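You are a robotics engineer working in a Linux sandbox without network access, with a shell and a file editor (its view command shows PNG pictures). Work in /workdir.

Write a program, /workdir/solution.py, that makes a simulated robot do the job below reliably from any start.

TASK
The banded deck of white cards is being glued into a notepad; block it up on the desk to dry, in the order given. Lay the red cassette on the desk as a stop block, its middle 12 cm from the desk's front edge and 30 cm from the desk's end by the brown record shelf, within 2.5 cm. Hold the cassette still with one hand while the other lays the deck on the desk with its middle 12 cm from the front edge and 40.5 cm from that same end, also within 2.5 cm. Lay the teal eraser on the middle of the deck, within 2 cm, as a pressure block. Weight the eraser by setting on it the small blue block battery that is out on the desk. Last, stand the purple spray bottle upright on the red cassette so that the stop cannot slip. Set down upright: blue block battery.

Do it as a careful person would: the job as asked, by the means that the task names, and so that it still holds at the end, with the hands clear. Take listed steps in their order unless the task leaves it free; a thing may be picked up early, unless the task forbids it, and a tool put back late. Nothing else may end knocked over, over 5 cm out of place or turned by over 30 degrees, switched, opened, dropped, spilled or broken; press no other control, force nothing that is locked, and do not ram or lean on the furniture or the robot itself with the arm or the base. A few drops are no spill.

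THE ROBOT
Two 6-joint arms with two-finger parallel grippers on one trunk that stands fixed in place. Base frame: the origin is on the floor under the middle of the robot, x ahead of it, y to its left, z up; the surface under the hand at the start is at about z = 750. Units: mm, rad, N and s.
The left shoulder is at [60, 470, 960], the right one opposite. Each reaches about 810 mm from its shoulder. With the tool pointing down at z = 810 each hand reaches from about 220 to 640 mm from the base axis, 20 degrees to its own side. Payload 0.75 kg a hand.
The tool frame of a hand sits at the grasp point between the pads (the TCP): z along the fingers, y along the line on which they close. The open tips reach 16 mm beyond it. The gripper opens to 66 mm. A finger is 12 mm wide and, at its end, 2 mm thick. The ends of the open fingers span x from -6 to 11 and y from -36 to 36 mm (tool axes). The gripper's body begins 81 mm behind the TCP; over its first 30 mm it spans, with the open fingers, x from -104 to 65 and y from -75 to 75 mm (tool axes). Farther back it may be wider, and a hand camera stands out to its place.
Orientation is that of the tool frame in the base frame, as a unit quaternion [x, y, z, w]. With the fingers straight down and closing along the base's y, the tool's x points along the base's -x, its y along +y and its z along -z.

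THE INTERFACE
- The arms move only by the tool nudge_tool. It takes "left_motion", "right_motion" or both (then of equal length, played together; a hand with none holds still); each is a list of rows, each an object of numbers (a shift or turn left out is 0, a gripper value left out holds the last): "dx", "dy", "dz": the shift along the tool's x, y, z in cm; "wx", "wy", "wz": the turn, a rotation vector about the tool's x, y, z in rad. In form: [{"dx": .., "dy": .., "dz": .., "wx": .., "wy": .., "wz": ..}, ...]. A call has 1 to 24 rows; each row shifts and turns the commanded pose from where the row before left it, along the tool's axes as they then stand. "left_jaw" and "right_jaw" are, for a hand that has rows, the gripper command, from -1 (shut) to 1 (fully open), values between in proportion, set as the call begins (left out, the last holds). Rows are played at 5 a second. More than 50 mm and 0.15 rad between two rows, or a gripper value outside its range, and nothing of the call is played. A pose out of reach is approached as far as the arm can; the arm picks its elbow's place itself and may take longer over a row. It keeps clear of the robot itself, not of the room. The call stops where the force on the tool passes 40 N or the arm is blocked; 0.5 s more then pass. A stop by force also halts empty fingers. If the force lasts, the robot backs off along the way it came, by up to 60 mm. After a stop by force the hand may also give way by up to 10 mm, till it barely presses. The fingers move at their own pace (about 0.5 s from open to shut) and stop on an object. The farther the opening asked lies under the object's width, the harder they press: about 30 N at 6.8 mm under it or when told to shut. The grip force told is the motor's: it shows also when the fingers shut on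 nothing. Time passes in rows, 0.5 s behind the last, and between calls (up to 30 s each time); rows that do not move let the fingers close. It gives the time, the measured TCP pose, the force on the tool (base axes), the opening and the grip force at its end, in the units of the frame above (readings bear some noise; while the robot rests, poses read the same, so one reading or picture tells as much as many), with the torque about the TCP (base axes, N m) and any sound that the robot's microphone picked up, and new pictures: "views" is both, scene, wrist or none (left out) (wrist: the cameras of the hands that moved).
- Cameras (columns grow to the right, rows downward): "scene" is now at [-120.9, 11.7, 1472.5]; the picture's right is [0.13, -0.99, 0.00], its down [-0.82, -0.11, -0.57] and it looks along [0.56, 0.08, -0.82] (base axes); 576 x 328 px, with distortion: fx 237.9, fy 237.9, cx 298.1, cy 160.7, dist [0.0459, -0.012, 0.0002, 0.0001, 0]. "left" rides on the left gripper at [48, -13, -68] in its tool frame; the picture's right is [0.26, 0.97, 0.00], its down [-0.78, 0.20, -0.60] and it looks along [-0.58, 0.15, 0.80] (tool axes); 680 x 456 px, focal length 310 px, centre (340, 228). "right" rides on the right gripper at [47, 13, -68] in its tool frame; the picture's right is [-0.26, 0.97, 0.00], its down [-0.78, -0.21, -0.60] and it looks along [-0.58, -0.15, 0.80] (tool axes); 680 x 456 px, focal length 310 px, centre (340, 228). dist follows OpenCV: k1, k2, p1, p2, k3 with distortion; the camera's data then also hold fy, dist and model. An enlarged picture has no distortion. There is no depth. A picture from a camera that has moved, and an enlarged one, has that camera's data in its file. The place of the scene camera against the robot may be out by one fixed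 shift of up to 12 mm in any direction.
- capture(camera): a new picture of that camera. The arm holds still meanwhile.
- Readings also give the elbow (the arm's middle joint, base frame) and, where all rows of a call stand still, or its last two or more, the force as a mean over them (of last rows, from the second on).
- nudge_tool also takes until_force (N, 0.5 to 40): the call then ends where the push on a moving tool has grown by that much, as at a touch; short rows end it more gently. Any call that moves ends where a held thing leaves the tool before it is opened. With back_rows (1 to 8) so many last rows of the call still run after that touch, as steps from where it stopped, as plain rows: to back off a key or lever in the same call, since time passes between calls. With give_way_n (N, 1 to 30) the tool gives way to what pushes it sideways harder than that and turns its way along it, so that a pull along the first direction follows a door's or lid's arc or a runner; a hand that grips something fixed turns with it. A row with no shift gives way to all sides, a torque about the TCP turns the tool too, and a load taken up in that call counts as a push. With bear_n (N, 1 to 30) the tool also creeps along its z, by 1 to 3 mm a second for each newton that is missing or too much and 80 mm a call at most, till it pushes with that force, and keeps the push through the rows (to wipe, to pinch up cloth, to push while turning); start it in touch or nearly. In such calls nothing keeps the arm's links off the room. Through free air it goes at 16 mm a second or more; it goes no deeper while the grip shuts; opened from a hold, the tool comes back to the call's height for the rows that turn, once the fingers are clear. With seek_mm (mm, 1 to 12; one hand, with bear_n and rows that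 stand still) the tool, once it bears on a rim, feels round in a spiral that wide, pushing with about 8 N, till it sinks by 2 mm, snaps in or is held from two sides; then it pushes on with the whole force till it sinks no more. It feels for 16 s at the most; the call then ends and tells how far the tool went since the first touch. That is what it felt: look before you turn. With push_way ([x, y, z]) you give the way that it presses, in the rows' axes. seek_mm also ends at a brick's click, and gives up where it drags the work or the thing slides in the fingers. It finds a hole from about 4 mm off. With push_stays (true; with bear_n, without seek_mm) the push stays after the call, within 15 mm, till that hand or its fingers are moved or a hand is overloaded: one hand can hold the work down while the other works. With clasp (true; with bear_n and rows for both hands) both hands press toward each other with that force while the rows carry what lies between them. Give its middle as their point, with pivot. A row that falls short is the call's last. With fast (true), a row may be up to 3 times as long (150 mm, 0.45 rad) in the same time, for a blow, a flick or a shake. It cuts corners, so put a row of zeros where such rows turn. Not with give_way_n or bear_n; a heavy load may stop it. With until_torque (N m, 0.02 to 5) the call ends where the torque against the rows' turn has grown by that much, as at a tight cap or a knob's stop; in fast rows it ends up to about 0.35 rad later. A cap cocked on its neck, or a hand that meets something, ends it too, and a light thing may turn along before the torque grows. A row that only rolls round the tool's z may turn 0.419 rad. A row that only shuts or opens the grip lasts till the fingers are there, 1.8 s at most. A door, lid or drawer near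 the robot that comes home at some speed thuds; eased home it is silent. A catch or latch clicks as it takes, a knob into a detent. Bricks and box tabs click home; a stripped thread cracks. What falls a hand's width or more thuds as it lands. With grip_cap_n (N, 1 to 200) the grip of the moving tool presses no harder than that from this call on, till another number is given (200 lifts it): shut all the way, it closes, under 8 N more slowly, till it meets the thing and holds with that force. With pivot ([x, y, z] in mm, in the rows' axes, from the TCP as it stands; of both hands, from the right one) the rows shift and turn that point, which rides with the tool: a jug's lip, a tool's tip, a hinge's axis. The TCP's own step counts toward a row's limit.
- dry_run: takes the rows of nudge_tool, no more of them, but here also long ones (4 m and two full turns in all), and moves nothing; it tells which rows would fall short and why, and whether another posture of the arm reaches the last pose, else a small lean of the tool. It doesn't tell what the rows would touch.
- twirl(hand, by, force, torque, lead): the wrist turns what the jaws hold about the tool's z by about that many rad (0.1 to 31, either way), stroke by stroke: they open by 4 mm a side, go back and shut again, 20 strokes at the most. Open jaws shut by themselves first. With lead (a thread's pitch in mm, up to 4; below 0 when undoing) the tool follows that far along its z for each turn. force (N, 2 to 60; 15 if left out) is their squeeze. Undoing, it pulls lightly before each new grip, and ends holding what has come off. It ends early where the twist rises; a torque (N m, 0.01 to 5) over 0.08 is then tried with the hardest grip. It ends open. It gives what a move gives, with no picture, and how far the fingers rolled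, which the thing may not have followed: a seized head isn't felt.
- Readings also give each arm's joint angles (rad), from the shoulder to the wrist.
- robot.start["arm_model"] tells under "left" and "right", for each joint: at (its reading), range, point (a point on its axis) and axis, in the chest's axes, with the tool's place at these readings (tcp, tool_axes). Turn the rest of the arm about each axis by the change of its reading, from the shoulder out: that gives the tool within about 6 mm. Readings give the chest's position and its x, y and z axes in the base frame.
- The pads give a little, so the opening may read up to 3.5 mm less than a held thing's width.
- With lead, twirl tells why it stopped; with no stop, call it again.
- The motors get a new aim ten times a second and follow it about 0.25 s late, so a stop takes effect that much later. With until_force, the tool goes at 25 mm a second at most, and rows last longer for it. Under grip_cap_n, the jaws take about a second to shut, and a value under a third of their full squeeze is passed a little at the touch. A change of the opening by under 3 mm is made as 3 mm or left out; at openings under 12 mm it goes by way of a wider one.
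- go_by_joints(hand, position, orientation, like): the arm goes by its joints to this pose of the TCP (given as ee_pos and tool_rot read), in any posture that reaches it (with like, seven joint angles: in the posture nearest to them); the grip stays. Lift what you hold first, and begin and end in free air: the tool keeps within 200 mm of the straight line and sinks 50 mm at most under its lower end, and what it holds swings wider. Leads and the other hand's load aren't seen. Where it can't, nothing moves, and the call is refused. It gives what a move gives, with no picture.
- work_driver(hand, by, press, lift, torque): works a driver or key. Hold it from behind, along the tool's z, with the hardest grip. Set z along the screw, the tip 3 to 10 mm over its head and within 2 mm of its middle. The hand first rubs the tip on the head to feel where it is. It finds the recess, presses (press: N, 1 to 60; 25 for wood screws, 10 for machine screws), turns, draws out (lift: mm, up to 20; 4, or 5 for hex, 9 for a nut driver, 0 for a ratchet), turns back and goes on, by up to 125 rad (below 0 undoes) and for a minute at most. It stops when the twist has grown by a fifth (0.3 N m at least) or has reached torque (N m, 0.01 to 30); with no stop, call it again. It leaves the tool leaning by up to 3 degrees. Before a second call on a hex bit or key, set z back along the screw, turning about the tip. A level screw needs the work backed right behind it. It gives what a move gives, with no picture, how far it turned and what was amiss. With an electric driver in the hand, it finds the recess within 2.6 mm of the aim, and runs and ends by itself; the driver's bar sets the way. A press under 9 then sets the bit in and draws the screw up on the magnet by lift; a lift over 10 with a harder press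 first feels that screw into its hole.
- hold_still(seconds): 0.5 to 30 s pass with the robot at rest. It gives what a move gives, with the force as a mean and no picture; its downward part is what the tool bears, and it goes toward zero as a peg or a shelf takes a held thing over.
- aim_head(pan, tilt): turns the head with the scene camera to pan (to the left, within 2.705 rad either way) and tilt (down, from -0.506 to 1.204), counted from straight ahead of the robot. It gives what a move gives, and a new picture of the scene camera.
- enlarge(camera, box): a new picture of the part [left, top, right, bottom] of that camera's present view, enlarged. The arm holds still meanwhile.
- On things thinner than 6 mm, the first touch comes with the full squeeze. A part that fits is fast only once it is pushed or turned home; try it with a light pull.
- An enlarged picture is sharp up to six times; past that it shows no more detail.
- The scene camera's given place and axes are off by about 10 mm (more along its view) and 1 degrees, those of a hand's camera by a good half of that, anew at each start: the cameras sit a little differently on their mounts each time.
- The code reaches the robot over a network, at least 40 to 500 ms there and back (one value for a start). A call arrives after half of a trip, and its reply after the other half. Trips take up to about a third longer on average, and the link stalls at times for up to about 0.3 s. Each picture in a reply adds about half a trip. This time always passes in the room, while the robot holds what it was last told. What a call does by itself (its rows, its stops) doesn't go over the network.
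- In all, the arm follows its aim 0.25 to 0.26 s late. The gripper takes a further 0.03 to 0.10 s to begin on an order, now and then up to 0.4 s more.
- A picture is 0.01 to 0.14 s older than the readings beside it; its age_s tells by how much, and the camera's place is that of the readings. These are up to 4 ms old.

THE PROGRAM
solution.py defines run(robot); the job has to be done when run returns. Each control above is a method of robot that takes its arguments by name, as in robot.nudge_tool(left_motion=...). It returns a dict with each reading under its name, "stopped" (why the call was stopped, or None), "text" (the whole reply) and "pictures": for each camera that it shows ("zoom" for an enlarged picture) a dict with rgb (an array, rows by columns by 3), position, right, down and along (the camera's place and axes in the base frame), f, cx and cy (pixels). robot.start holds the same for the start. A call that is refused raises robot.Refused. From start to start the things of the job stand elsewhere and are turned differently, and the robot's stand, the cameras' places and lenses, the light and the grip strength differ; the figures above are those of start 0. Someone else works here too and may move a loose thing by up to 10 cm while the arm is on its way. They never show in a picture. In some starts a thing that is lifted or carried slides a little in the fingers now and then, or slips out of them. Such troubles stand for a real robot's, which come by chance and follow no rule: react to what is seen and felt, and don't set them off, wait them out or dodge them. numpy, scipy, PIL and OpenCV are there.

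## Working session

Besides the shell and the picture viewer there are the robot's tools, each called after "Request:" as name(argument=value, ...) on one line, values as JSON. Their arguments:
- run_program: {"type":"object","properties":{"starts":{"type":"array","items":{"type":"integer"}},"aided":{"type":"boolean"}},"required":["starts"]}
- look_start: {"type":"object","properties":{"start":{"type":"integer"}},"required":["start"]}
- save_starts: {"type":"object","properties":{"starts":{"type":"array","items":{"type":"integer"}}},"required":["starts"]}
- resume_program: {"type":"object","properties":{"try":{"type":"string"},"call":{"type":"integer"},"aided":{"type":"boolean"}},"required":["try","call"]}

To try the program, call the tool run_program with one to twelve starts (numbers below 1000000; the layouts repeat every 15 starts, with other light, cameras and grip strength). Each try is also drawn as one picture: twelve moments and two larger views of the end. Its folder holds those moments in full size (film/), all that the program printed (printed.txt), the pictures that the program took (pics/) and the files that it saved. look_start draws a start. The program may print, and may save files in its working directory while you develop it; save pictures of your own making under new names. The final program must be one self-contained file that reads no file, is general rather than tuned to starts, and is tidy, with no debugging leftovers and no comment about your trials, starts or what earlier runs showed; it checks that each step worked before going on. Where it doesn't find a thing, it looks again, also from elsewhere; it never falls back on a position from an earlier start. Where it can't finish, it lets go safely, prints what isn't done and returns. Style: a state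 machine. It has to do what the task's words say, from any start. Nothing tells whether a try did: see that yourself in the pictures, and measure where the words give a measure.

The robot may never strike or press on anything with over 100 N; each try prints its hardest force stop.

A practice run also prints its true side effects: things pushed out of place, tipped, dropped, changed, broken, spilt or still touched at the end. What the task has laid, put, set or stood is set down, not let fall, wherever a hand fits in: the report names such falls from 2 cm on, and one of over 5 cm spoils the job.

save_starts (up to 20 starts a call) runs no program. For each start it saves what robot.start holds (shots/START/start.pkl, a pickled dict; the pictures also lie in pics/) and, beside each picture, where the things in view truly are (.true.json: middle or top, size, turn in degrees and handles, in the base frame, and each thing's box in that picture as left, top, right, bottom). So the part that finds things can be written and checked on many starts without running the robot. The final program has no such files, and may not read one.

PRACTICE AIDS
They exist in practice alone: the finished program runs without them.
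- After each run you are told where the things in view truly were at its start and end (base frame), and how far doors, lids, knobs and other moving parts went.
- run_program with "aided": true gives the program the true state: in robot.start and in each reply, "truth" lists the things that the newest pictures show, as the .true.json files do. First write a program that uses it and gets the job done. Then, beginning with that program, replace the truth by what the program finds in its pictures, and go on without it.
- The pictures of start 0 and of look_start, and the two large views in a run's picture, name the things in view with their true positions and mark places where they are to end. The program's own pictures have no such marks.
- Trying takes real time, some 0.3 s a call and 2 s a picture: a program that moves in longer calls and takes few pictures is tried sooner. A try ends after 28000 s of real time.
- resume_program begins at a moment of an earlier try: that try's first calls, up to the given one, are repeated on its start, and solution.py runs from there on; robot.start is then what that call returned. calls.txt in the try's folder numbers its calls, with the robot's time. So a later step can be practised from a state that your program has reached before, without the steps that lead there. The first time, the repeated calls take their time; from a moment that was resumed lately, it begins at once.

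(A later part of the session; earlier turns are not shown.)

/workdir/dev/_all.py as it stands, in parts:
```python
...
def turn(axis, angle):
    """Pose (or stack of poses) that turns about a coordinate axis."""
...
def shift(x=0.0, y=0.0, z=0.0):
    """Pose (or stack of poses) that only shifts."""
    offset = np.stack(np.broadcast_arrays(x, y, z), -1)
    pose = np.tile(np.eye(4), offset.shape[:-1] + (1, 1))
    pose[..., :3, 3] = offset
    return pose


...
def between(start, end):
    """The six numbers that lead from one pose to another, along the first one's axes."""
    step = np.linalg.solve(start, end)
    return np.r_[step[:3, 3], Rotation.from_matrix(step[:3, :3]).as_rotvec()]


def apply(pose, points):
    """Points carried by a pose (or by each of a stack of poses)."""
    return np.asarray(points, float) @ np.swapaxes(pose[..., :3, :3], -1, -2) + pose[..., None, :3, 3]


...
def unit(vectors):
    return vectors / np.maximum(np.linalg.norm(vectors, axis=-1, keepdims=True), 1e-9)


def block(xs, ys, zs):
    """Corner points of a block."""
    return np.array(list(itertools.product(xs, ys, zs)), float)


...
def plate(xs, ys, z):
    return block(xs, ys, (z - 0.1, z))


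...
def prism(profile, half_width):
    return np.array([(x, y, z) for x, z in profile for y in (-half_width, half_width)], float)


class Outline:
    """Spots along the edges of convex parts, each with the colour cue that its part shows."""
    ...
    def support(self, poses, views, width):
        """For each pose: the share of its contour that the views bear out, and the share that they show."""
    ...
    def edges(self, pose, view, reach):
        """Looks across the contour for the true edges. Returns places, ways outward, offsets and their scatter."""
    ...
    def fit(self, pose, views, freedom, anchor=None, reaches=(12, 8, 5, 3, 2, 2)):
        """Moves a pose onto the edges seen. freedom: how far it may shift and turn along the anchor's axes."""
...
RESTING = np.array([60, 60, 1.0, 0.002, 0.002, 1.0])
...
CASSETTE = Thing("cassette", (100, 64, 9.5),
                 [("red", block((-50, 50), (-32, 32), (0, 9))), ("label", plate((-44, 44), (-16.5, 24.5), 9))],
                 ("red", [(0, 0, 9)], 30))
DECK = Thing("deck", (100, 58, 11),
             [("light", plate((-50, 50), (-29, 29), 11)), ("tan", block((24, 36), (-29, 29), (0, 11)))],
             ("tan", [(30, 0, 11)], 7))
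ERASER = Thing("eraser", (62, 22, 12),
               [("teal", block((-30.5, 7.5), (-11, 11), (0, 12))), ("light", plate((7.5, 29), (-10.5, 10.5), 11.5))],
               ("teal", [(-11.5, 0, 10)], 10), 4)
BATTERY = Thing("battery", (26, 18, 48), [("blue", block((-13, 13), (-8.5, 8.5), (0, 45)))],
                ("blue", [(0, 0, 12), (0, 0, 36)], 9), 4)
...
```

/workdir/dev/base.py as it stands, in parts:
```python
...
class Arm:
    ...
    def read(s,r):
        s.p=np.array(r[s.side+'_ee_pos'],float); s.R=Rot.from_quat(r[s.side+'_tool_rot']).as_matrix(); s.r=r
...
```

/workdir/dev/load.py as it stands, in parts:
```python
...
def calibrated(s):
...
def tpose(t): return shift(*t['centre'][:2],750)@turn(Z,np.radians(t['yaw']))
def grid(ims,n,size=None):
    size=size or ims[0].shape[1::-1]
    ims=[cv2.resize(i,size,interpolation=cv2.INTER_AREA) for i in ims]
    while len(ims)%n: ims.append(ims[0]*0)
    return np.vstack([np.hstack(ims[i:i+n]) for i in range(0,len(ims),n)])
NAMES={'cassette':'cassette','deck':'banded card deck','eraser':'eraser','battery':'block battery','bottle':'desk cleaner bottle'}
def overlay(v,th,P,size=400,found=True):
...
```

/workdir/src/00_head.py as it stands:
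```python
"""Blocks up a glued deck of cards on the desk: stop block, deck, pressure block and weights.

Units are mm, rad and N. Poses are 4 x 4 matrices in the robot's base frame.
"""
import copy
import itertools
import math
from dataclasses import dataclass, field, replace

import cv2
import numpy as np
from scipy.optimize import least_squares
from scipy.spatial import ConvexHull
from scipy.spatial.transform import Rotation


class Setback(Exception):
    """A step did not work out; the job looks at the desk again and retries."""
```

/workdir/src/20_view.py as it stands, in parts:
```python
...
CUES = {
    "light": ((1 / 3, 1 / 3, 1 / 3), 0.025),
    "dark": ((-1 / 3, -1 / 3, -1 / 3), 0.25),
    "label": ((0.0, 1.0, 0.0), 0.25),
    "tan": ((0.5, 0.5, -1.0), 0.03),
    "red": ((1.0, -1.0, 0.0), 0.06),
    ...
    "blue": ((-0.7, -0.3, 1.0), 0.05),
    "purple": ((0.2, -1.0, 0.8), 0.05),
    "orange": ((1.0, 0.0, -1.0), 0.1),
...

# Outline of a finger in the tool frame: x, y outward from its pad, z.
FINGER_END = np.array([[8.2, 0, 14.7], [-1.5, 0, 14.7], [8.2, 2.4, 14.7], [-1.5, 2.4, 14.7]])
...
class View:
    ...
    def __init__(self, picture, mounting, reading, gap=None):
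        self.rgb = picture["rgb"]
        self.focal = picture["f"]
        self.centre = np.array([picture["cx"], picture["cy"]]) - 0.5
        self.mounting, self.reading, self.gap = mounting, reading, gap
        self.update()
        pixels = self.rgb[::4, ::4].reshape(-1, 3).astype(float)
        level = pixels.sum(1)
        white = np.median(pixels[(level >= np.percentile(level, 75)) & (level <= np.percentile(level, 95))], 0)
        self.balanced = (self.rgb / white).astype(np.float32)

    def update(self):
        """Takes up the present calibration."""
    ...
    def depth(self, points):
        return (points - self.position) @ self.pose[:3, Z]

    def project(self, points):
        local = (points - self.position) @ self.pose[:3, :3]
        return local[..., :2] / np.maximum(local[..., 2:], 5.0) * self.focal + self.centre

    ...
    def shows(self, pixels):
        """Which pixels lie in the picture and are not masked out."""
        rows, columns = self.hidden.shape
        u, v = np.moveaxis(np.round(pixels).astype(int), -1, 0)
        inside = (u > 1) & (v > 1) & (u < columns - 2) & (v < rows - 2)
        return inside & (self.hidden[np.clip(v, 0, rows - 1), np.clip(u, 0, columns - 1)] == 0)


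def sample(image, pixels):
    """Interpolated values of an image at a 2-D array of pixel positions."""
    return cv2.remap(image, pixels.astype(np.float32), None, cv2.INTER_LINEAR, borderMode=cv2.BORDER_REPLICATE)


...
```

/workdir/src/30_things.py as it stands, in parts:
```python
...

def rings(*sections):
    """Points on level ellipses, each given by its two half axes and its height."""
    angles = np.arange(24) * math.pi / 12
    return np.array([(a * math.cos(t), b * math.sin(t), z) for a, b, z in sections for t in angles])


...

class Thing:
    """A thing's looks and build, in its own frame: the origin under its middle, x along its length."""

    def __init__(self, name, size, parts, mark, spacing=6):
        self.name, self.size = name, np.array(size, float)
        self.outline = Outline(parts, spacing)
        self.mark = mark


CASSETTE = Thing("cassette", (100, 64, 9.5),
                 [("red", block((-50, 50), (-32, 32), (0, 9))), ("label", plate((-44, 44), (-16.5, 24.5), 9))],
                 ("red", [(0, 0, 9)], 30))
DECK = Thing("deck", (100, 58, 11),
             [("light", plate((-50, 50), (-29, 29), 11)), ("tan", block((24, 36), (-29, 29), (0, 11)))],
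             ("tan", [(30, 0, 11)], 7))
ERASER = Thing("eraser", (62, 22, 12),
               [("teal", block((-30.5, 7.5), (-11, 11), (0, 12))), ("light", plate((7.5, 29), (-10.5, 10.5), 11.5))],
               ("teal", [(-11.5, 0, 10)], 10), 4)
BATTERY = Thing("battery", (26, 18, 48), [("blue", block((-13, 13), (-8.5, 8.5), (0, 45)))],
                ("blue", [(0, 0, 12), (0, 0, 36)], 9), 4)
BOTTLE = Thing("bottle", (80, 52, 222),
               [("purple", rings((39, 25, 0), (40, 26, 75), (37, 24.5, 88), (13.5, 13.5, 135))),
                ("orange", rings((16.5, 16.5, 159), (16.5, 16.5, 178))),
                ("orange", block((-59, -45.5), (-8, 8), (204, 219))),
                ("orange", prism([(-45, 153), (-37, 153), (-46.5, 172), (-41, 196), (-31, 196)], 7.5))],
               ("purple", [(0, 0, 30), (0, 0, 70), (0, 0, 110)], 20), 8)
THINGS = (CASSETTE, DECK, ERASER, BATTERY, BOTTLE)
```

View /workdir/view/w.png

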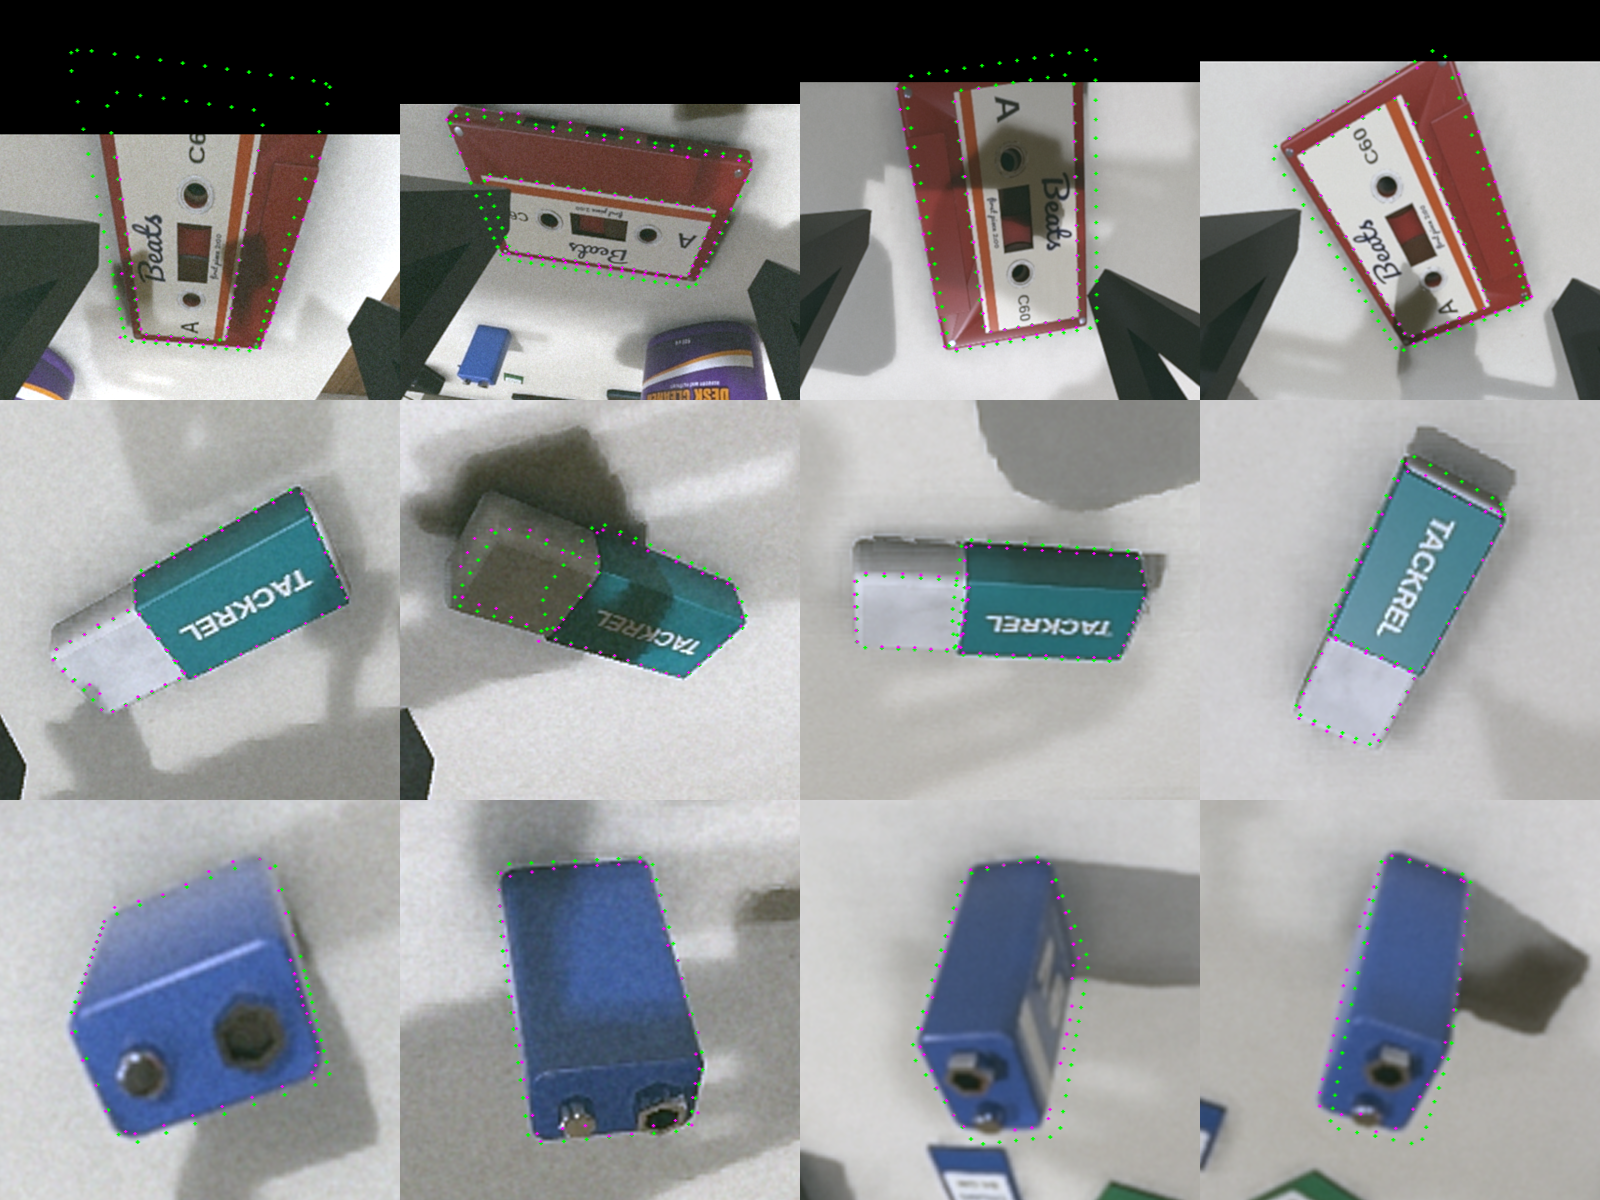

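```bash
cd /workdir && cat > dev/dims.py <<'E'
exec(open('/workdir/dev/load.py').read())
def rounded(l,w,r,zs):
    return np.array([(sx*(l-r+r*math.cos(t)),sy*(w-r+r*math.sin(t)),z) for sx in(1,-1) for sy in(1,-1) for t in (0,math.pi/4,math.pi/2) for z in zs])
M={
'cassette':(CASSETTE,[9,44,-9.5,27,49.8,31.8,.3],lambda p:[("red", block((-p[4], p[4]), (-p[5], p[5]), (p[6], p[0]))), ("label", plate((-p[1], p[1]), (p[2], p[3]), p[0]))],6),
'deck':(DECK,[50,29,24,36,11],lambda p:[("light", plate((-p[0], p[0]), (-p[1], p[1]), p[4])), ("tan", block((p[2], p[3]), (-p[1], p[1]), (0, p[4])))],6),
'eraser':(ERASER,[-30.5,7.5,11,12,30,10],lambda p:[("teal", prism([(p[0],0),(p[0],p[3]),(p[1],0),(p[1],p[3])],p[2])), ("light", plate((p[1], p[4]), (-p[5], p[5]), p[3]-.3))],4),
'battery':(BATTERY,[13,8.5,2.5,45],lambda p:[("blue", rounded(p[0],p[1],p[2],(0,p[3])))],4)}
C={s:calibrated(s) for s in (3,13,1,4)}
name=sys.argv[1]; th,p,mk,sp=M[name]; p=np.array(p,float)
D=[]
o=Outline(mk(p),sp)
for s,(K,V,T) in C.items():
    if s==4 and name=='deck': continue
    P=tpose(T[NAMES[name]])
    vs=[v for v in V if o.support(P[None],[v],1.5)[1][0]>.7 and np.linalg.norm(v.position-P[:3,3])<300]
    Q=o.fit(P,vs,RESTING*[1,1,5,1,1,1]); D.append((Q,[v for v in vs if o.support(Q[None],[v],1.5)[0][0]>.5]))
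print([len(v) for _,v in D])
def cost(p,rep=False):
    o=Outline(mk(p),sp); c=[];E=[]
    for Q,vs in D:
        Q=o.fit(Q,vs,RESTING*[1,1,5,1,1,1],reaches=(3,2))
        for v in vs:
            R=o.fit(Q,[v],np.array([.15,.15,.15,.001,.001,.01]),reaches=(2,2))
            _,_,off,sc=o.edges(R,v,2); c.append(np.mean(np.log1p((off/.4)**2)))
            if rep: E.append(between(Q,o.fit(Q,[v],RESTING*[1,1,10,1,1,1])))
    if rep: E=np.array(E)*[1,1,1,57,57,57]; print(E.mean(0).round(2),E.std(0).round(2))
    return np.mean(c)
best=cost(p,True)
for st in (.8,.4,.4,.2):
    for i in range(len(p)):
        for sg in (1,-1):
            imp=False
            while True:
                q=p.copy(); q[i]+=sg*st; c=cost(q)
                if c<best-1e-4: best,p,imp=c,q,True
                else: break
            if imp: break
print(name,p.round(2),best); cost(p,True)
E
export OMP_NUM_THREADS=1 OPENBLAS_NUM_THREADS=1; (python3 dev/dims.py cassette; python3 dev/dims.py deck) > /tmp/d1.txt 2>&1 & (python3 dev/dims.py eraser; python3 dev/dims.py battery) > /tmp/d2.txt 2>&1; wait; cat /tmp/d1.txt /tmp/d2.txt
```

```text
[11, 1, 12, 10]
[ 0.2   1.12 -1.51 -0.    0.   -0.08] [1.59 2.1  1.84 0.01 0.01 0.18]
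cassette [ 7.8 44.4 -7.1 27.6 49.2 31.2 -1.1] 0.45008814741808184
[ 0.29  0.48 -0.48 -0.   -0.   -0.03] [1.33 1.47 1.33 0.01 0.01 0.11]
[9, 11, 10]
[ 0.03 -0.01 -0.45 -0.   -0.    0.02] [0.5  0.33 0.51 0.   0.01 0.09]
deck [49.8 29.  24.4 35.8  9. ] 0.7152878316451123
[-0.01 -0.06 -0.04 -0.   -0.    0.03] [0.46 0.38 0.55 0.01 0.01 0.11]
[7, 9, 11, 7]
[ 1.24  3.04 -3.88  0.   -0.   -0.31] [2.86 2.75 2.81 0.   0.   0.94]
eraser [-29.7   7.7  10.8   9.6  29.8  10.4] 0.75995992804752
[ 0.43  0.39 -0.54  0.    0.   -0.2 ] [1.09 1.24 1.9  0.   0.   0.4 ]
[11, 8, 8, 8]
[-1.92 -2.12 -4.94 -0.    0.   -0.53] [6.15 5.07 3.04 0.   0.   7.56]
battery [12.8  8.5  3.3 44.2] 1.2878329812191947
[-1.61 -1.52 -3.28 -0.    0.   -2.31] [5.47 5.03 3.4  0.   0.   7.33]
```

```bash
cd /workdir && python3 - <<'E'
p='/workdir/src/20_view.py'; s=open(p).read()
s=s.replace('''    "dark": ((-1 / 3, -1 / 3, -1 / 3), 0.25),\n''','''    "desk": ((1 / 3, 1 / 3, 1 / 3), 0.15),\n''')
s=s.replace('''    "purple":''','''    "metal": ((0.7, 0.3, -1.0), 0.08),\n    "purple":''')
open(p,'w').write(s)
p='/workdir/src/30_things.py'; s=open(p).read()
s=s[:s.index("class Thing:")]+'''class Thing:
    """A thing's looks and build, in its own frame: the origin under its middle, x along its length.

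    parts: convex parts with their colour cues. mark: cue, place and radius of what catches the eye first.
    """

    def __init__(self, name, size, parts, mark, spacing):
        self.name, self.size = name, np.array(size, float)
        self.outline = Outline(parts, spacing)
        self.mark = mark

    def likely_spots(self, views, area, level, heights):
        """Places in the area at which the views agree on the mark's colour, the best first."""
        (weights, step), radius, cell = CUES[self.mark[0]], self.mark[2], 3.0
        x, y = np.meshgrid(np.arange(*area[0], cell), np.arange(*area[1], cell))
        votes, voters = np.zeros(x.shape), np.full(x.shape, 0.5)
        for view in views:
            cue = cv2.blur(view.balanced @ np.float32(weights), (3, 3)) / step
            for height in heights:
                pixels = view.project(np.dstack([x, y, np.full(x.shape, level + height)]))
                seen = view.shows(pixels)
                votes += np.clip(sample(cue, pixels), -1, 3) * seen
                voters += seen
        near, wide = (cv2.GaussianBlur(votes / voters, (0, 0), k * radius / cell) for k in (0.6, 1.6))
        merit = near - wide
        peaks = np.nonzero(merit == cv2.dilate(merit, np.ones((9, 9))))
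        return np.c_[x[peaks], y[peaks]][np.argsort(-merit[peaks])]

    def find(self, views, area, level):
        """The pose, standing at this level within the area, that fits the views best, and its support."""
        mark = np.array(self.mark[1], float)
        spots = self.likely_spots(views, area, level, mark[:, Z])[:10 if self is DECK else 4]
        scatter = np.array(list(itertools.product((-1, 0, 1), repeat=2))) * min(self.mark[2] / 2, 7)
        around = (shift(*scatter.T)[:, None] @ turn(Z, np.arange(0, 2 * math.pi, math.pi / 18))).reshape(-1, 4, 4)
        trials = []
        for spot in spots:
            centre = np.r_[spot, level + mark[:, Z].mean()]
            showing = [view for view in views if view.shows(view.project(centre))] or views
            showing = sorted(showing, key=lambda view: abs(view.depth(centre) / view.focal - 0.6))[:6]
            poses = shift(*spot, level) @ around @ shift(*-mark[0, :2])
            support = self.outline.support(poses, showing[:3], 3.0)[0]
            trials += [(support[i], poses[i], showing) for i in np.argsort(-support)[:3]]
        trials = sorted(trials, key=lambda trial: -trial[0])[:6]
        fits = [self.outline.fit(pose @ turn(Z, flip), showing, RESTING)
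                for (_, pose, showing), flip in [(trial, 0) for trial in trials] + [(trials[0], math.pi)]]
        support = self.outline.support(np.array(fits), views, 1.5)[0]
        return fits[support.argmax()], support.max()


CASSETTE = Thing(
    "cassette", (100, 64, 9.5),
    [("red", block((-49.4, 49.4), (-31.4, 31.4), (0.3, 9))), ("label", plate((-44.4, 44.4), (-7.1, 27.6), 9))],
    ("red", [(0, -10, 9)], 30), 6)
DECK = Thing(
    "deck", (100, 58, 11),
    [("light", plate((-49.8, 49.8), (-29, 29), 11)), ("tan", block((24.3, 35.8), (-29, 29), (2, 11)))],
    ("tan", [(30, 0, 11)], 8), 6)
ERASER = Thing(
    "eraser", (62, 22, 12),
    [("teal", block((-29.7, 7.7), (-10.8, 10.8), (1.5, 11.7))), ("light", plate((7.7, 29.8), (-10.4, 10.4), 11.4))],
    ("teal", [(-11, 0, 10)], 10), 4)
BATTERY = Thing(
    "battery", (26, 18, 48),
    [("blue", np.r_[block((-12.8, 12.8), (-6.5, 6.5), (0.5, 45)), block((-10.8, 10.8), (-8.4, 8.4), (0.5, 45))]),
     ("metal", rings((2.9, 2.9, 45), (2.9, 2.9, 48), count=8) + [-6.4, 0, 0]),
     ("metal", rings((4.2, 4.2, 45), (4.2, 4.2, 48), count=8) + [6.4, 0, 0])],
    ("blue", [(0, 0, 12), (0, 0, 36)], 9), 4)
BOTTLE = Thing(
    "bottle", (80, 52, 222),
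    [("purple", rings((39, 25, 0), (40, 26, 75), (37, 24.5, 88), (13.5, 13.5, 135))),
     ("orange", rings((16.5, 16.5, 159), (16.5, 16.5, 178))),
     ("orange", block((-59, -45.5), (-8, 8), (204, 219))),
     ("orange", prism([(-45, 153), (-37, 153), (-46.5, 172), (-41, 196), (-31, 196)], 7.5)),
     ("light", plate((-45, 28), (-11, 11), 222))],
    ("purple", [(0, 0, 30), (0, 0, 70), (0, 0, 110)], 20), 8)
THINGS = (CASSETTE, DECK, ERASER, BATTERY, BOTTLE)
'''
s=s.replace('''def rings(*sections):
    """Points on level ellipses, each given by its two half axes and its height."""
    angles = np.arange(24) * math.pi / 12''','''def rings(*sections, count=24):
    """Points on level ellipses, each given by its two half axes and its height."""
    angles = np.arange(count) * 2 * math.pi / count''')
open(p,'w').write(s)
E
cat > /tmp/a.py <<'E'
exec(open('/workdir/dev/load.py').read())
rng=np.random.default_rng(0)
for s in (3,13,1,4):
    K,V,T=calibrated(s)
    for th in THINGS:
        P=tpose(T[NAMES[th.name]])
        if th is BOTTLE: P=P@shift(9.5)
        vs=[v for v in V if th.outline.support(P[None],[v],1.5)[1][0]>.6]
        if s==4 and th is DECK: continue
        Q=th.outline.fit(P,vs,RESTING*[1,1,5,1,1,1]); lev=Q[2,3]
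        area=((200,700),(-420,400))
        out=[]; t=time.time()
        sets=[[V[2]],V[:3]]+[[v] for v in sorted(vs,key=lambda v:np.linalg.norm(v.position-P[:3,3]))[:6]]
        for S in sets:
            R,sup=th.find(S,area,lev); d=between(Q,R)
            out.append('%.0f/%.0f:%.2f'%(np.hypot(*d[:2]),np.degrees(d[5]),sup))
        dt=(time.time()-t)/len(sets)
        far=[v for v in V if th.outline.support(P[None],[v],1.5)[1][0]<.02][:4]
        print(s,th.name,'%.1fs'%dt,' '.join(out),'| absent',[round(float(th.find([v],area,lev)[1]),2) for v in far])
E
python3 /tmp/a.py
```

```text
3 cassette 0.1s 26/0:0.35 361/46:0.49 33/180:0.42 1/-0:0.87 0/0:0.82 0/-0:0.88 0/-0:0.90 0/-0:0.91 | absent [0.23, 0.34, 0.38, 0.22]
3 deck 0.2s 566/91:0.57 611/178:0.55 326/8:0.58 0/0:0.72 360/177:0.49 0/0:0.90 22/0:0.50 21/0:0.50 | absent [0.61, 0.56, 0.56, 0.54]
3 eraser 0.1s 0/-1:0.89 1/-1:0.94 0/-0:0.89 22/-180:0.53 22/-179:0.68 1/-0:0.82 24/-179:0.62 554/23:0.60 | absent [0.64, 0.51, 0.7, 0.52]
3 battery 0.2s 1/4:0.85 0/5:0.92 1/-1:0.91 1/7:0.80 1/-176:0.63 1/1:0.83 8/121:0.57 1/2:0.91 | absent [0.44, 0.37, 0.26, 0.47]
3 bottle 0.3s 0/-22:0.53 1/-4:0.68 9/-9:0.31 1/-5:0.70 5/1:0.47 12/18:0.55 233/-137:0.41 1/-4:0.63 | absent [0.17, 0.15, 0.13, 0.31]
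13 cassette 0.2s 1/0:0.90 1/0:0.90 0/0:0.89 1/-0:0.86 25/90:0.60 25/90:0.61 3/-0:0.89 1/-0:0.87 | absent [0.19, 0.3, 0.33, 0.35]
13 deck 0.3s 551/-162:0.56 18/0:0.56 67/180:0.41 24/0:0.38 1/-0:0.75 222/-93:0.40 479/7:0.56 1/0:0.74 | absent [0.51, 0.42, 0.47, 0.45]
13 eraser 0.1s 1/-1:0.83 0/-3:0.85 1/-0:0.72 0/0:0.91 280/-137:0.57 0/0:0.88 0/-0:0.88 0/0:0.87 | absent [0.5, 0.52, 0.51, 0.54]
13 battery 0.1s 2/175:0.78 1/177:0.89 1/3:0.78 1/-177:0.84 1/3:0.90 3/-165:0.54 1/-3:0.84 1/1:0.86 | absent [0.39, 0.55, 0.42, 0.46]
13 bottle 0.3s 3/3:0.62 7/2:0.55 18/-158:0.35 2/5:0.74 7/2:0.49 5/178:0.34 17/1:0.56 4/141:0.44 | absent [0.13, 0.16, 0.16, 0.18]
1 cassette 0.1s 1/-0:0.86 0/-0:0.92 0/0:0.86 0/-0:0.86 5/-0:0.70 0/0:0.89 2/-0:0.90 1/-0:0.91 | absent [0.28, 0.27, 0.26, 0.15]
1 deck 0.2s 1/-0:0.87 309/-131:0.45 546/-128:0.45 25/-180:0.67 570/-112:0.42 18/0:0.40 296/-111:0.42 311/-89:0.43 | absent [0.52, 0.54, 0.51, 0.37]
1 eraser 0.1s 0/-3:0.84 0/-3:0.91 1/0:0.89 1/0:0.84 1/0:0.76 1/1:0.79 0/-0:0.91 0/-0:0.82 | absent [0.42, 0.5, 0.62, 0.58]
1 battery 0.1s 2/-178:0.82 2/-178:0.82 1/1:0.80 1/2:0.88 2/2:0.78 1/2:0.79 1/0:0.88 2/5:0.88 | absent [0.37, 0.44, 0.63, 0.57]
1 bottle 0.3s 3/-10:0.68 1/1:0.68 2/-1:0.42 2/1:0.60 1/-1:0.52 10/80:0.72 2/1:0.61 12/0:0.68 | absent [0.13, 0.16, 0.18, 0.05]
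4 cassette 0.2s 0/-0:0.90 0/-0:0.90 0/-0:0.90 2/0:0.90 0/0:0.90 0/0:0.91 0/-0:0.91 0/0:0.91 | absent [0.4, 0.16, 0.22, 0.19]
4 eraser 0.1s 1/-3:0.84 0/-2:0.85 0/0:0.88 0/0:0.90 0/0:0.91 2/-1:0.89 0/-0:0.78 119/-165:0.48 | absent [0.52, 0.47, 0.44, 0.5]
4 battery 0.2s 3/60:0.68 2/0:0.86 1/-2:0.91 2/-178:0.75 1/2:0.91 1/4:0.90 2/0:0.91 3/1:0.83 | absent [0.41, 0.36, 0.47, 0.63]
4 bottle 0.2s 16/0:0.51 4/1:0.53 0/0:0.48 1/-1:0.75 17/180:0.32 1/-6:0.64 13/0:0.76 32/-34:0.30 | absent [0.16, 0.11, 0.15, 0.21]
```

```bash
cd /workdir && cat > /tmp/a.py <<'E'
exec(open('/workdir/dev/load.py').read())
ims=[]
for s in (3,13,1):
    K,V,T=calibrated(s); th=DECK
    P=tpose(T[NAMES[th.name]])
    vs=[v for v in V if th.outline.support(P[None],[v],1.5)[1][0]>.8]
    Q=th.outline.fit(P,vs,RESTING*[1,1,5,1,1,1])
    for v in [V[2]]+vs[2:5]:
        A,B=np.meshgrid(np.arange(-75,75,.75),np.arange(-50,50,.75))
        im=sample(v.balanced,v.project(apply(Q,np.dstack([A,B,A*0+11]))))
        tan=cv2.GaussianBlur((im@np.float32([.5,.5,-1]))/im.mean(2),(0,0),1.2)
        m=lambda x0,x1,y0,y1: np.median(im[(A>x0)&(A<x1)&(B>y0)&(B<y1)],0).round(2)
        print(s,v.c,'top',m(-40,15,-20,20),'band',m(26,34,-20,20),'desk',m(-75,-62,-50,50))
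        ims.append(np.vstack([np.clip(im*200,0,255),np.dstack([np.clip(128+tan*700,0,255)]*3)]).astype(np.uint8))
cv2.imwrite('view/w.png',grid(ims,6)[...,::-1])
E
rm -f view/w.png; python3 /tmp/a.py
```

```text
3 zoom top [0.96 0.95 0.93] band [0.85 0.81 0.7 ] desk [1.   1.   0.99]
3 left top [1.11 1.1  1.1 ] band [0.96 0.94 0.86] desk [0.97 0.98 0.99]
3 left top [1.08 1.08 1.07] band [0.92 0.88 0.78] desk [1.04 1.05 1.06]
3 left top [1.03 1.01 0.99] band [0.89 0.85 0.76] desk [0.92 0.92 0.92]
13 zoom top [1.05 1.05 1.06] band [0.95 0.91 0.81] desk [0.94 0.94 0.93]
13 right top [0.87 0.87 0.87] band [0.98 0.95 0.84] desk [0.8  0.8  0.78]
13 right top [1.   1.   0.98] band [1.06 1.03 0.9 ] desk [1.02 1.02 1.01]
13 right top [1.09 1.08 1.09] band [0.97 0.93 0.82] desk [0.8  0.8  0.78]
1 zoom top [1.03 1.03 1.03] band [0.93 0.9  0.8 ] desk [0.94 0.94 0.94]
1 left top [1.11 1.11 1.1 ] band [1.01 0.98 0.87] desk [0.89 0.89 0.88]
1 left top [1.05 1.12 1.13] band [1.03 0.99 0.89] desk [0.91 0.91 0.92]
1 left top [1.02 1.09 1.12] band [1.01 0.99 0.91] desk [0.89 0.89 0.9 ]
```

View /workdir/view/w.png

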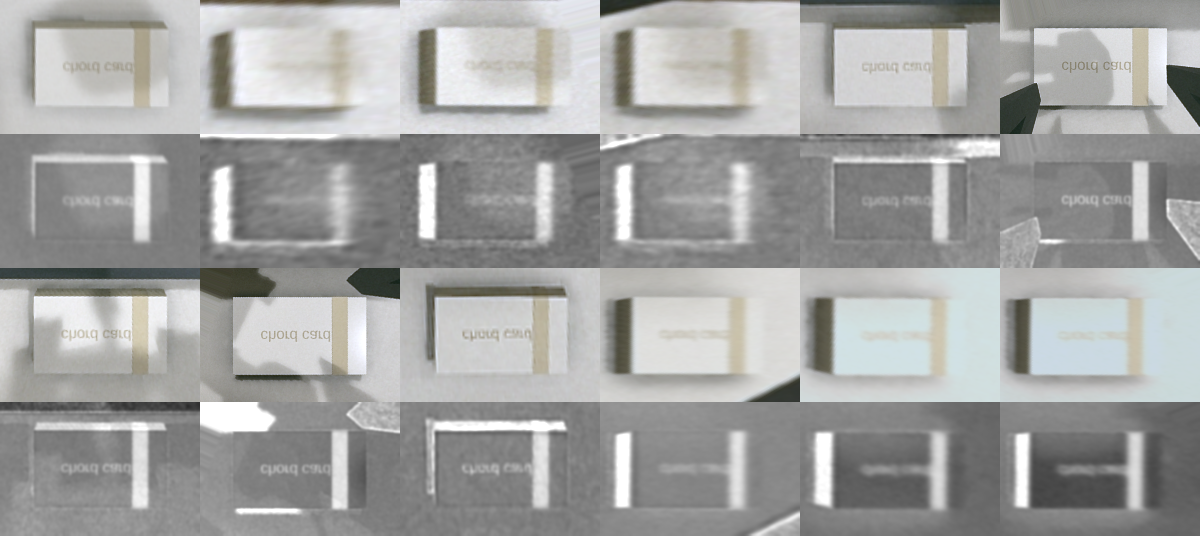

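```bash
cd /workdir && cat > /tmp/a.py <<'E'
exec(open('/workdir/dev/load.py').read())
SW={'red':(CASSETTE,block((-35,0,35),(-22,-26),(9,))),'cream':(CASSETTE,block((-40,40),(0,22),(9,))),'white':(DECK,block((-40,-20,0,15,43),(-18,18),(11,))),'tan':(DECK,block((30,),(-20,0,20),(11,))),
'teal':(ERASER,block((-25,-10,3),(-7,7),(11.5,))),'rubber':(ERASER,block((14,24),(-4,4),(11.5,))),'blue':(BATTERY,block((-5,5),(0,),(8,20,32))),'purple':(BOTTLE,block((-10,10),(0,),(75,95,115))),'orange':(BOTTLE,np.array([[0,0,168.],[-52,0,211]]))}
R={k:[] for k in SW}
for s in (3,13,1,4):
    K,V,T=calibrated(s)
    for k,(th,pts) in SW.items():
        if s==4 and th is DECK: continue
        P=tpose(T[NAMES[th.name]])
        if th is BOTTLE: P=P@shift(9.5)
        vs=[v for v in V if th.outline.support(P[None],[v],1.5)[1][0]>.8]
        Q=th.outline.fit(P,vs,RESTING*[1,1,5,1,1,1]); own=[]
        for v in vs:
            px=v.project(apply(Q,pts))[None]; c=sample(cv2.blur(v.balanced,(3,3)),px)[v.shows(px)]; own+=list(c)
        R[k]+=own; print(s,k,np.median(unit(np.array(own)),0).round(2),end=' | ')
    print()
for k,c in R.items():
    c=np.array(c); u=unit(c); m=unit(np.median(u,0)); d=np.linalg.norm(u-m,axis=1)
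    print(k,len(c),m.round(3),'to grey %.3f'%np.linalg.norm(m-3**-.5),'dist',np.percentile(d,[50,75,90,95]).round(3),'level',np.percentile(c.mean(1),[5,50,95]).round(2))
E
python3 /tmp/a.py
```

```text
3 red [0.77 0.48 0.41] | 3 cream [0.59 0.58 0.56] | 3 white [0.58 0.58 0.58] | 3 tan [0.62 0.59 0.52] | 3 teal [0.33 0.64 0.69] | 3 rubber [0.56 0.57 0.6 ] | 3 blue [0.38 0.51 0.77] | 3 purple [0.53 0.42 0.74] | 3 orange [0.81 0.55 0.23] | 
13 red [0.83 0.43 0.36] | 13 cream [0.58 0.58 0.57] | 13 white [0.58 0.58 0.58] | 13 tan [0.61 0.59 0.52] | 13 teal [0.31 0.65 0.69] | 13 rubber [0.56 0.57 0.6 ] | 13 blue [0.38 0.53 0.76] | 13 purple [0.51 0.41 0.76] | 13 orange [0.58 0.57 0.57] | 
1 red [0.83 0.41 0.37] | 1 cream [0.58 0.58 0.57] | 1 white [0.58 0.58 0.58] | 1 tan [0.61 0.59 0.52] | 1 teal [0.28 0.65 0.71] | 1 rubber [0.56 0.57 0.6 ] | 1 blue [0.4  0.52 0.75] | 1 purple [0.52 0.41 0.75] | 1 orange [0.75 0.56 0.34] | 
4 red [0.84 0.41 0.36] | 4 cream [0.58 0.58 0.57] | 4 teal [0.31 0.64 0.7 ] | 4 rubber [0.56 0.57 0.61] | 4 blue [0.42 0.53 0.73] | 4 purple [0.52 0.42 0.75] | 4 orange [0.8  0.55 0.24] | 
red 334 [0.817 0.433 0.382] to grey 0.342 dist [0.053 0.084 0.14  0.182] level [0.29 0.38 0.54]
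cream 231 [0.582 0.579 0.57 ] to grey 0.009 dist [0.007 0.012 0.022 0.035] level [0.65 0.92 1.09]
white 447 [0.577 0.578 0.577] to grey 0.001 dist [0.004 0.009 0.019 0.038] level [0.69 1.05 1.19]
tan 135 [0.615 0.59  0.523] to grey 0.068 dist [0.004 0.009 0.015 0.019] level [0.65 0.89 1.  ]
teal 480 [0.309 0.646 0.698] to grey 0.302 dist [0.04  0.072 0.148 0.193] level [0.35 0.5  0.69]
rubber 320 [0.557 0.57  0.604] to grey 0.034 dist [0.005 0.009 0.015 0.021] level [0.67 0.97 1.12]
blue 504 [0.398 0.525 0.752] to grey 0.256 dist [0.057 0.088 0.159 0.203] level [0.3  0.44 0.7 ]
purple 174 [0.518 0.414 0.749] to grey 0.244 dist [0.037 0.097 0.212 0.354] level [0.31 0.46 0.99]
orange 58 [0.793 0.552 0.257] to grey 0.387 dist [0.103 0.383 0.419 0.421] level [0.31 0.6  1.04]
```

```bash
cd /workdir && python3 - <<'E'
p='/workdir/src/20_view.py'; s=open(p).read()
s=s.replace('''# Outline of a finger in''','''# Colours under white light: direction in RGB, how far it may stray, and the least brightness.
COLOURS = {
    "white": ((0.575, 0.577, 0.580), 0.035, 0.4),
    "tan": ((0.615, 0.590, 0.523), 0.024, 0.4),
    "red": ((0.817, 0.433, 0.382), 0.10, 0.08),
    "teal": ((0.309, 0.646, 0.698), 0.10, 0.1),
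    "blue": ((0.398, 0.525, 0.752), 0.09, 0.1),
    "purple": ((0.518, 0.414, 0.749), 0.085, 0.08),
    "orange": ((0.793, 0.552, 0.257), 0.09, 0.15),
}

# Outline of a finger in''')
s=s.replace('''def sample(image, pixels):''','''def colour_share(views, colour, places):
    """For a 2-D array of places, the share of the views that show this colour there."""
    direction, tolerance, least = COLOURS[colour]
    votes, voters = 0.1, 0.25
    for view in views:
        pixels = view.project(places)
        rgb, seen = sample(view.smooth, pixels), view.shows(pixels)
        likeness = np.clip(2 - np.linalg.norm(unit(rgb) - direction, axis=-1) / tolerance, 0, 1)
        votes, voters = votes + likeness * (rgb.mean(-1) > least) * seen, voters + seen
    return (votes / voters).astype(np.float32)


def sample(image, pixels):''')
s=s.replace('''        self.balanced = (self.rgb / white).astype(np.float32)
''','''        self.balanced = (self.rgb / white).astype(np.float32)
        self.smooth = cv2.blur(self.balanced, (3, 3))
''')
open(p,'w').write(s)
p='/workdir/src/30_things.py'; s=open(p).read()
s=s[:s.index("class Thing:")]+'''class Thing:
    """A thing's looks and build, in its own frame: the origin under its middle, x along its length.

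    parts: convex parts with their colour cues. patches: colours, and places that have (or lack) them.
    """

    YAWS = turn(Z, np.arange(36) * math.pi / 18)
    CELL = 3.0

    def __init__(self, name, size, spacing, parts, patches):
        self.name, self.size, self.patches = name, np.array(size, float), patches
        self.outline = Outline(parts, spacing)

    def colour_fit(self, views, x, y, level, stance):
        """How well the patches match the views, for every yaw at every cell of a grid."""
        layers, merit = {}, 1.0
        for colour, present, places in self.patches:
            share = 0
            for place in apply(stance, places):
                key = colour, round(place[Z])
                if key not in layers:
                    layers[key] = colour_share(views, colour, np.dstack([x, y, np.full(x.shape, level + key[1])]))
                cells = np.round(apply(self.YAWS, [place])[:, 0] / self.CELL).astype(int)
                share = share + np.array([np.roll(layers[key], (-b, -a), (0, 1)) for a, b, _ in cells]) / len(places)
            merit = merit * (0.1 + 0.9 * (share if present else 1 - share))
        return merit

    def find(self, views, area, level, stance=np.eye(4)):
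        """The pose at this level, within the area, that fits the views best, and how well it does (up to 1)."""
        x, y = np.meshgrid(*(np.arange(low - 60, high + 60, self.CELL) for low, high in area))
        merit = self.colour_fit(views, x, y, level, stance)
        merit[:, :20] = merit[:, -20:] = merit[..., :20] = merit[..., -20:] = 0
        merit = maximum_filter(merit, 3, mode="wrap") * 0.5 + merit * 0.5
        peaks = np.argwhere(merit == maximum_filter(merit, (3, 7, 7), mode="wrap"))
        peaks = peaks[np.argsort(-merit[tuple(peaks.T)])[:24]]
        around = shift(*block((-4, 0, 4), (-4, 0, 4), (0,)).T)[:, None] @ turn(Z, [-0.09, 0, 0.09])
        trials = []
        for yaw, row, column in peaks:
            poses = shift(x[row, column], y[row, column], level) @ self.YAWS[yaw] @ around.reshape(-1, 4, 4) @ stance
            centre = apply(poses[0], [(0, 0, self.size[Z] / 2)])[0]
            best = sorted(views, key=lambda view: (not view.shows(view.project(centre)),
                                                   abs(view.depth(centre) / view.focal - 0.6)))[:6]
            support = self.outline.support(poses, best[:3], 3.0)[0] * merit[yaw, row, column] ** 0.5
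            trials.append((support.max(), poses[support.argmax()], best))
        trials.sort(key=lambda trial: -trial[0])
        fits = np.array([self.outline.fit(pose, best, RESTING) for _, pose, best in trials[:6]])
        flat = fits @ np.linalg.inv(stance)
        cell = np.c_[np.arctan2(flat[:, 1, 0], flat[:, 0, 0]) * 18 / math.pi,
                     (flat[:, [Y, X], 3] - (y[0, 0], x[0, 0])) / self.CELL].round().astype(int) % merit.shape
        quality = self.outline.support(fits, views, 1.5)[0] * merit[tuple(cell.T)] ** 0.25
        return fits[quality.argmax()], quality.max()


CASSETTE = Thing(
    "cassette", (100, 64, 9.5), 6,
    [("red", block((-49.4, 49.4), (-31.4, 31.4), (0.3, 9))), ("label", plate((-44.4, 44.4), (-7.1, 27.6), 9))],
    [("red", True, block((-44, -22, 0, 22, 44), (-19, -28), (9,))),
     ("red", True, np.r_[block((-47, 47), (-5, 10, 25), (9,)), block((-25, 0, 25), (29.5,), (9,))]),
     ("white", True, np.r_[block((-40, 40), (-3, 22), (9,)), block((-20, 20), (24,), (9,))])])
DECK = Thing(
    "deck", (100, 58, 11), 6,
    [("light", plate((-49.8, 49.8), (-29, 29), 11)), ("tan", block((24.3, 35.8), (-29, 29), (2, 11)))],
    [("tan", True, block((27, 33), (-25, -12, 0, 12, 25), (11,))),
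     ("white", True, block((19, 41), (-24, -10, 10, 24), (11,))),
     ("white", True, block((-45, -15), (-23, 23), (11,)))])
ERASER = Thing(
    "eraser", (62, 22, 12), 4,
    [("teal", block((-29.7, 7.7), (-10.8, 10.8), (1.5, 11.7))), ("light", plate((7.7, 29.8), (-10.4, 10.4), 11.4))],
    [("teal", True, block((-27, -16, -6, 5), (-8, 8), (11,))), ("white", True, block((12, 26), (-7, 7), (11,)))])
BATTERY = Thing(
    "battery", (26, 18, 48), 4,
    [("blue", np.r_[block((-12.8, 12.8), (-6.5, 6.5), (0.5, 45)), block((-10.8, 10.8), (-8.4, 8.4), (0.5, 45))]),
     ("metal", rings((2.9, 2.9, 45), (2.9, 2.9, 48), count=8) + [-6.4, 0, 0]),
     ("metal", rings((4.2, 4.2, 45), (4.2, 4.2, 48), count=8) + [6.4, 0, 0])],
    [("blue", True, block((-10, 10), (-5, 5), (4, 22, 42)))])
BOTTLE = Thing(
    "bottle", (80, 52, 222), 8,
    [("purple", rings((39, 25, 0), (40, 26, 75), (37, 24.5, 88), (13.5, 13.5, 135))),
     ("orange", rings((16.5, 16.5, 159), (16.5, 16.5, 178))),
     ("orange", block((-59, -45.5), (-8, 8), (204, 219))),
     ("orange", prism([(-45, 153), (-37, 153), (-46.5, 172), (-41, 196), (-31, 196)], 7.5)),
     ("light", plate((-45, 28), (-11, 11), 222))],
    [("purple", True, rings((34, 21, 5), (34, 21, 75), (16, 12, 115), count=6)),
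     ("orange", True, np.r_[block((-55, -49), (-4, 4), (212,)), block((-41,), (-4, 4), (168,)),
                            block((-12, 12), (0,), (168,))])])
THINGS = (CASSETTE, DECK, ERASER, BATTERY, BOTTLE)
'''
open(p,'w').write(s)
p='/workdir/src/00_head.py'; s=open(p).read()
s=s.replace("from scipy.optimize","from scipy.ndimage import maximum_filter\nfrom scipy.optimize")
open(p,'w').write(s)
E
cat > dev/tfind.py <<'E'
exec(open('/workdir/dev/load.py').read())
for s in map(int,sys.argv[1:]):
    K,V,T=calibrated(s)
    for th in THINGS:
        P=tpose(T[NAMES[th.name]])
        if th is BOTTLE: P=P@shift(9.5)
        vs=[v for v in V if th.outline.support(P[None],[v],1.5)[1][0]>.6]
        if s==4 and th is DECK: continue
        Q=th.outline.fit(P,vs,RESTING*[1,1,5,1,1,1]); lev=Q[2,3]
        area=((200,680),(-400,380))
        out=[]; t=time.time()
        sets=[[V[2]],V[:3]]+[[v] for v in sorted(vs,key=lambda v:np.linalg.norm(v.position-P[:3,3]))[:6]]
        for S in sets:
            R,sup=th.find(S,area,lev); d=between(Q,R)
            out.append('%.0f/%.0f:%.2f'%(np.hypot(*d[:2]),np.degrees(d[5]),sup))
        dt=(time.time()-t)/len(sets)
        far=[v for v in V if th.outline.support(P[None],[v],1.5)[1][0]<.02][:4]
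        print(s,th.name,'%.1fs'%dt,' '.join(out),'| absent',[round(float(th.find([v],area,lev)[1]),2) for v in far])
E
export OMP_NUM_THREADS=1 OPENBLAS_NUM_THREADS=1; python3 dev/tfind.py 3 13 > /tmp/d1.txt 2>&1 & python3 dev/tfind.py 1 4 > /tmp/d2.txt 2>&1; wait; cat /tmp/d1.txt /tmp/d2.txt
```

```text
3 cassette 0.3s 0/0:0.62 0/0:0.54 0/-0:0.49 1/-0:0.63 0/0:0.67 0/-0:0.59 0/-0:0.73 0/-0:0.77 | absent [0.22, 0.06, 0.11, 0.02]
3 deck 0.3s 1/0:0.72 1/0:0.75 0/-0:0.56 0/0:0.66 1/0:0.73 0/0:0.82 0/-0:0.81 1/0:0.80 | absent [0.33, 0.34, 0.25, 0.25]
3 eraser 0.2s 0/-1:0.84 1/-1:0.91 0/-0:0.84 22/-180:0.47 0/1:0.71 1/-0:0.78 1/0:0.84 1/0:0.72 | absent [0.35, 0.34, 0.4, 0.25]
3 battery 0.2s 1/165:0.82 0/5:0.89 1/-1:0.87 1/7:0.77 1/-177:0.59 1/0:0.78 1/4:0.68 1/2:0.86 | absent [0.0, 0.27, 0.0, 0.24]
3 bottle 0.4s 1/-1:0.59 1/-4:0.62 3/1:0.38 5/-10:0.52 23/-30:0.24 24/29:0.46 356/-6:0.02 1/-4:0.56 | absent [0.0, 0.04, 0.0, 0.0]
13 cassette 0.3s 1/0:0.74 0/0:0.70 0/0:0.72 1/-0:0.67 1/0:0.64 1/-0:0.62 3/-0:0.71 1/-0:0.72 | absent [0.06, 0.18, 0.24, 0.2]
13 deck 0.3s 0/0:0.83 0/0:0.85 0/-0:0.77 0/-0:0.83 1/-0:0.69 1/0:0.83 0/-0:0.82 1/0:0.68 | absent [0.23, 0.26, 0.26, 0.36]
13 eraser 0.2s 1/-1:0.78 0/-3:0.81 1/-0:0.64 0/0:0.86 1/-1:0.60 0/0:0.82 0/-0:0.83 0/0:0.82 | absent [0.51, 0.32, 0.4, 0.18]
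13 battery 0.2s 1/164:0.74 1/177:0.83 1/3:0.67 1/-177:0.74 1/3:0.84 2/-168:0.51 1/-3:0.80 1/1:0.83 | absent [0.32, 0.47, 0.54, 0.39]
13 bottle 0.3s 3/3:0.43 2/2:0.37 7/-133:0.19 4/-8:0.65 2/2:0.31 1/-1:0.21 20/-6:0.47 5/-0:0.41 | absent [0.08, 0.14, 0.2, 0.05]
1 cassette 0.3s 1/-0:0.68 0/-0:0.73 0/0:0.62 0/-0:0.71 5/-0:0.49 0/0:0.72 2/-0:0.75 1/-0:0.74 | absent [0.15, 0.02, 0.08, 0.12]
1 deck 0.3s 1/-0:0.79 1/-0:0.88 1/0:0.54 1/0:0.64 0/-0:0.51 1/0:0.74 14/-0:0.32 1/0:0.67 | absent [0.29, 0.21, 0.31, 0.2]
1 eraser 0.3s 0/-3:0.77 0/-2:0.86 1/0:0.84 1/0:0.78 1/0:0.70 1/1:0.74 0/-0:0.86 0/-0:0.77 | absent [0.3, 0.29, 0.15, 0.32]
1 battery 0.3s 3/1:0.77 3/1:0.77 2/1:0.75 1/2:0.85 2/2:0.75 1/2:0.77 1/1:0.86 2/5:0.85 | absent [0.0, 0.0, 0.0, 0.0]
1 bottle 0.4s 4/2:0.70 1/1:0.59 5/-3:0.27 1/1:0.51 1/178:0.28 2/5:0.62 2/1:0.47 12/0:0.60 | absent [0.03, 0.0, 0.0, 0.0]
4 cassette 0.3s 0/-0:0.73 0/-0:0.73 0/-0:0.76 2/0:0.68 0/0:0.76 0/0:0.80 0/-0:0.79 0/0:0.81 | absent [0.04, 0.12, 0.15, 0.07]
4 eraser 0.2s 1/-3:0.78 0/-2:0.82 0/0:0.82 0/0:0.85 0/0:0.86 2/-1:0.84 0/-0:0.73 1/-1:0.63 | absent [0.18, 0.32, 0.15, 0.22]
4 battery 0.2s 2/0:0.81 1/4:0.80 1/-2:0.86 2/2:0.71 1/2:0.87 1/4:0.84 2/0:0.86 3/1:0.81 | absent [0.51, 0.37, 0.0, 0.1]
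4 bottle 0.4s 2/1:0.51 0/0:0.48 3/-4:0.31 1/-1:0.69 1/-0:0.45 1/-6:0.57 23/0:0.71 1/-2:0.49 | absent [0.0, 0.12, 0.0, 0.05]
```

```bash
cd /workdir && cat > /tmp/a.py <<'E'
exec(open('/workdir/dev/load.py').read())
ims=[]; th=BOTTLE
for s,ids in ((3,(2,5,10,20)),(13,(5,10,15,25)),(1,(2,5,10,20))):
    K,V,T=calibrated(s)
    P=tpose(T[NAMES[th.name]])@shift(9.5)
    vs=[v for v in V if th.outline.support(P[None],[v],1.5)[1][0]>.6]
    Q=th.outline.fit(P,vs,RESTING*[1,1,5,1,1,1])
    for i in ids: ims.append(overlay(V[i],th,Q))
cv2.imwrite('view/w.png',grid(ims,4)[...,::-1])
E
rm -f view/w.png; python3 /tmp/a.py
```

```text
(no output)
```

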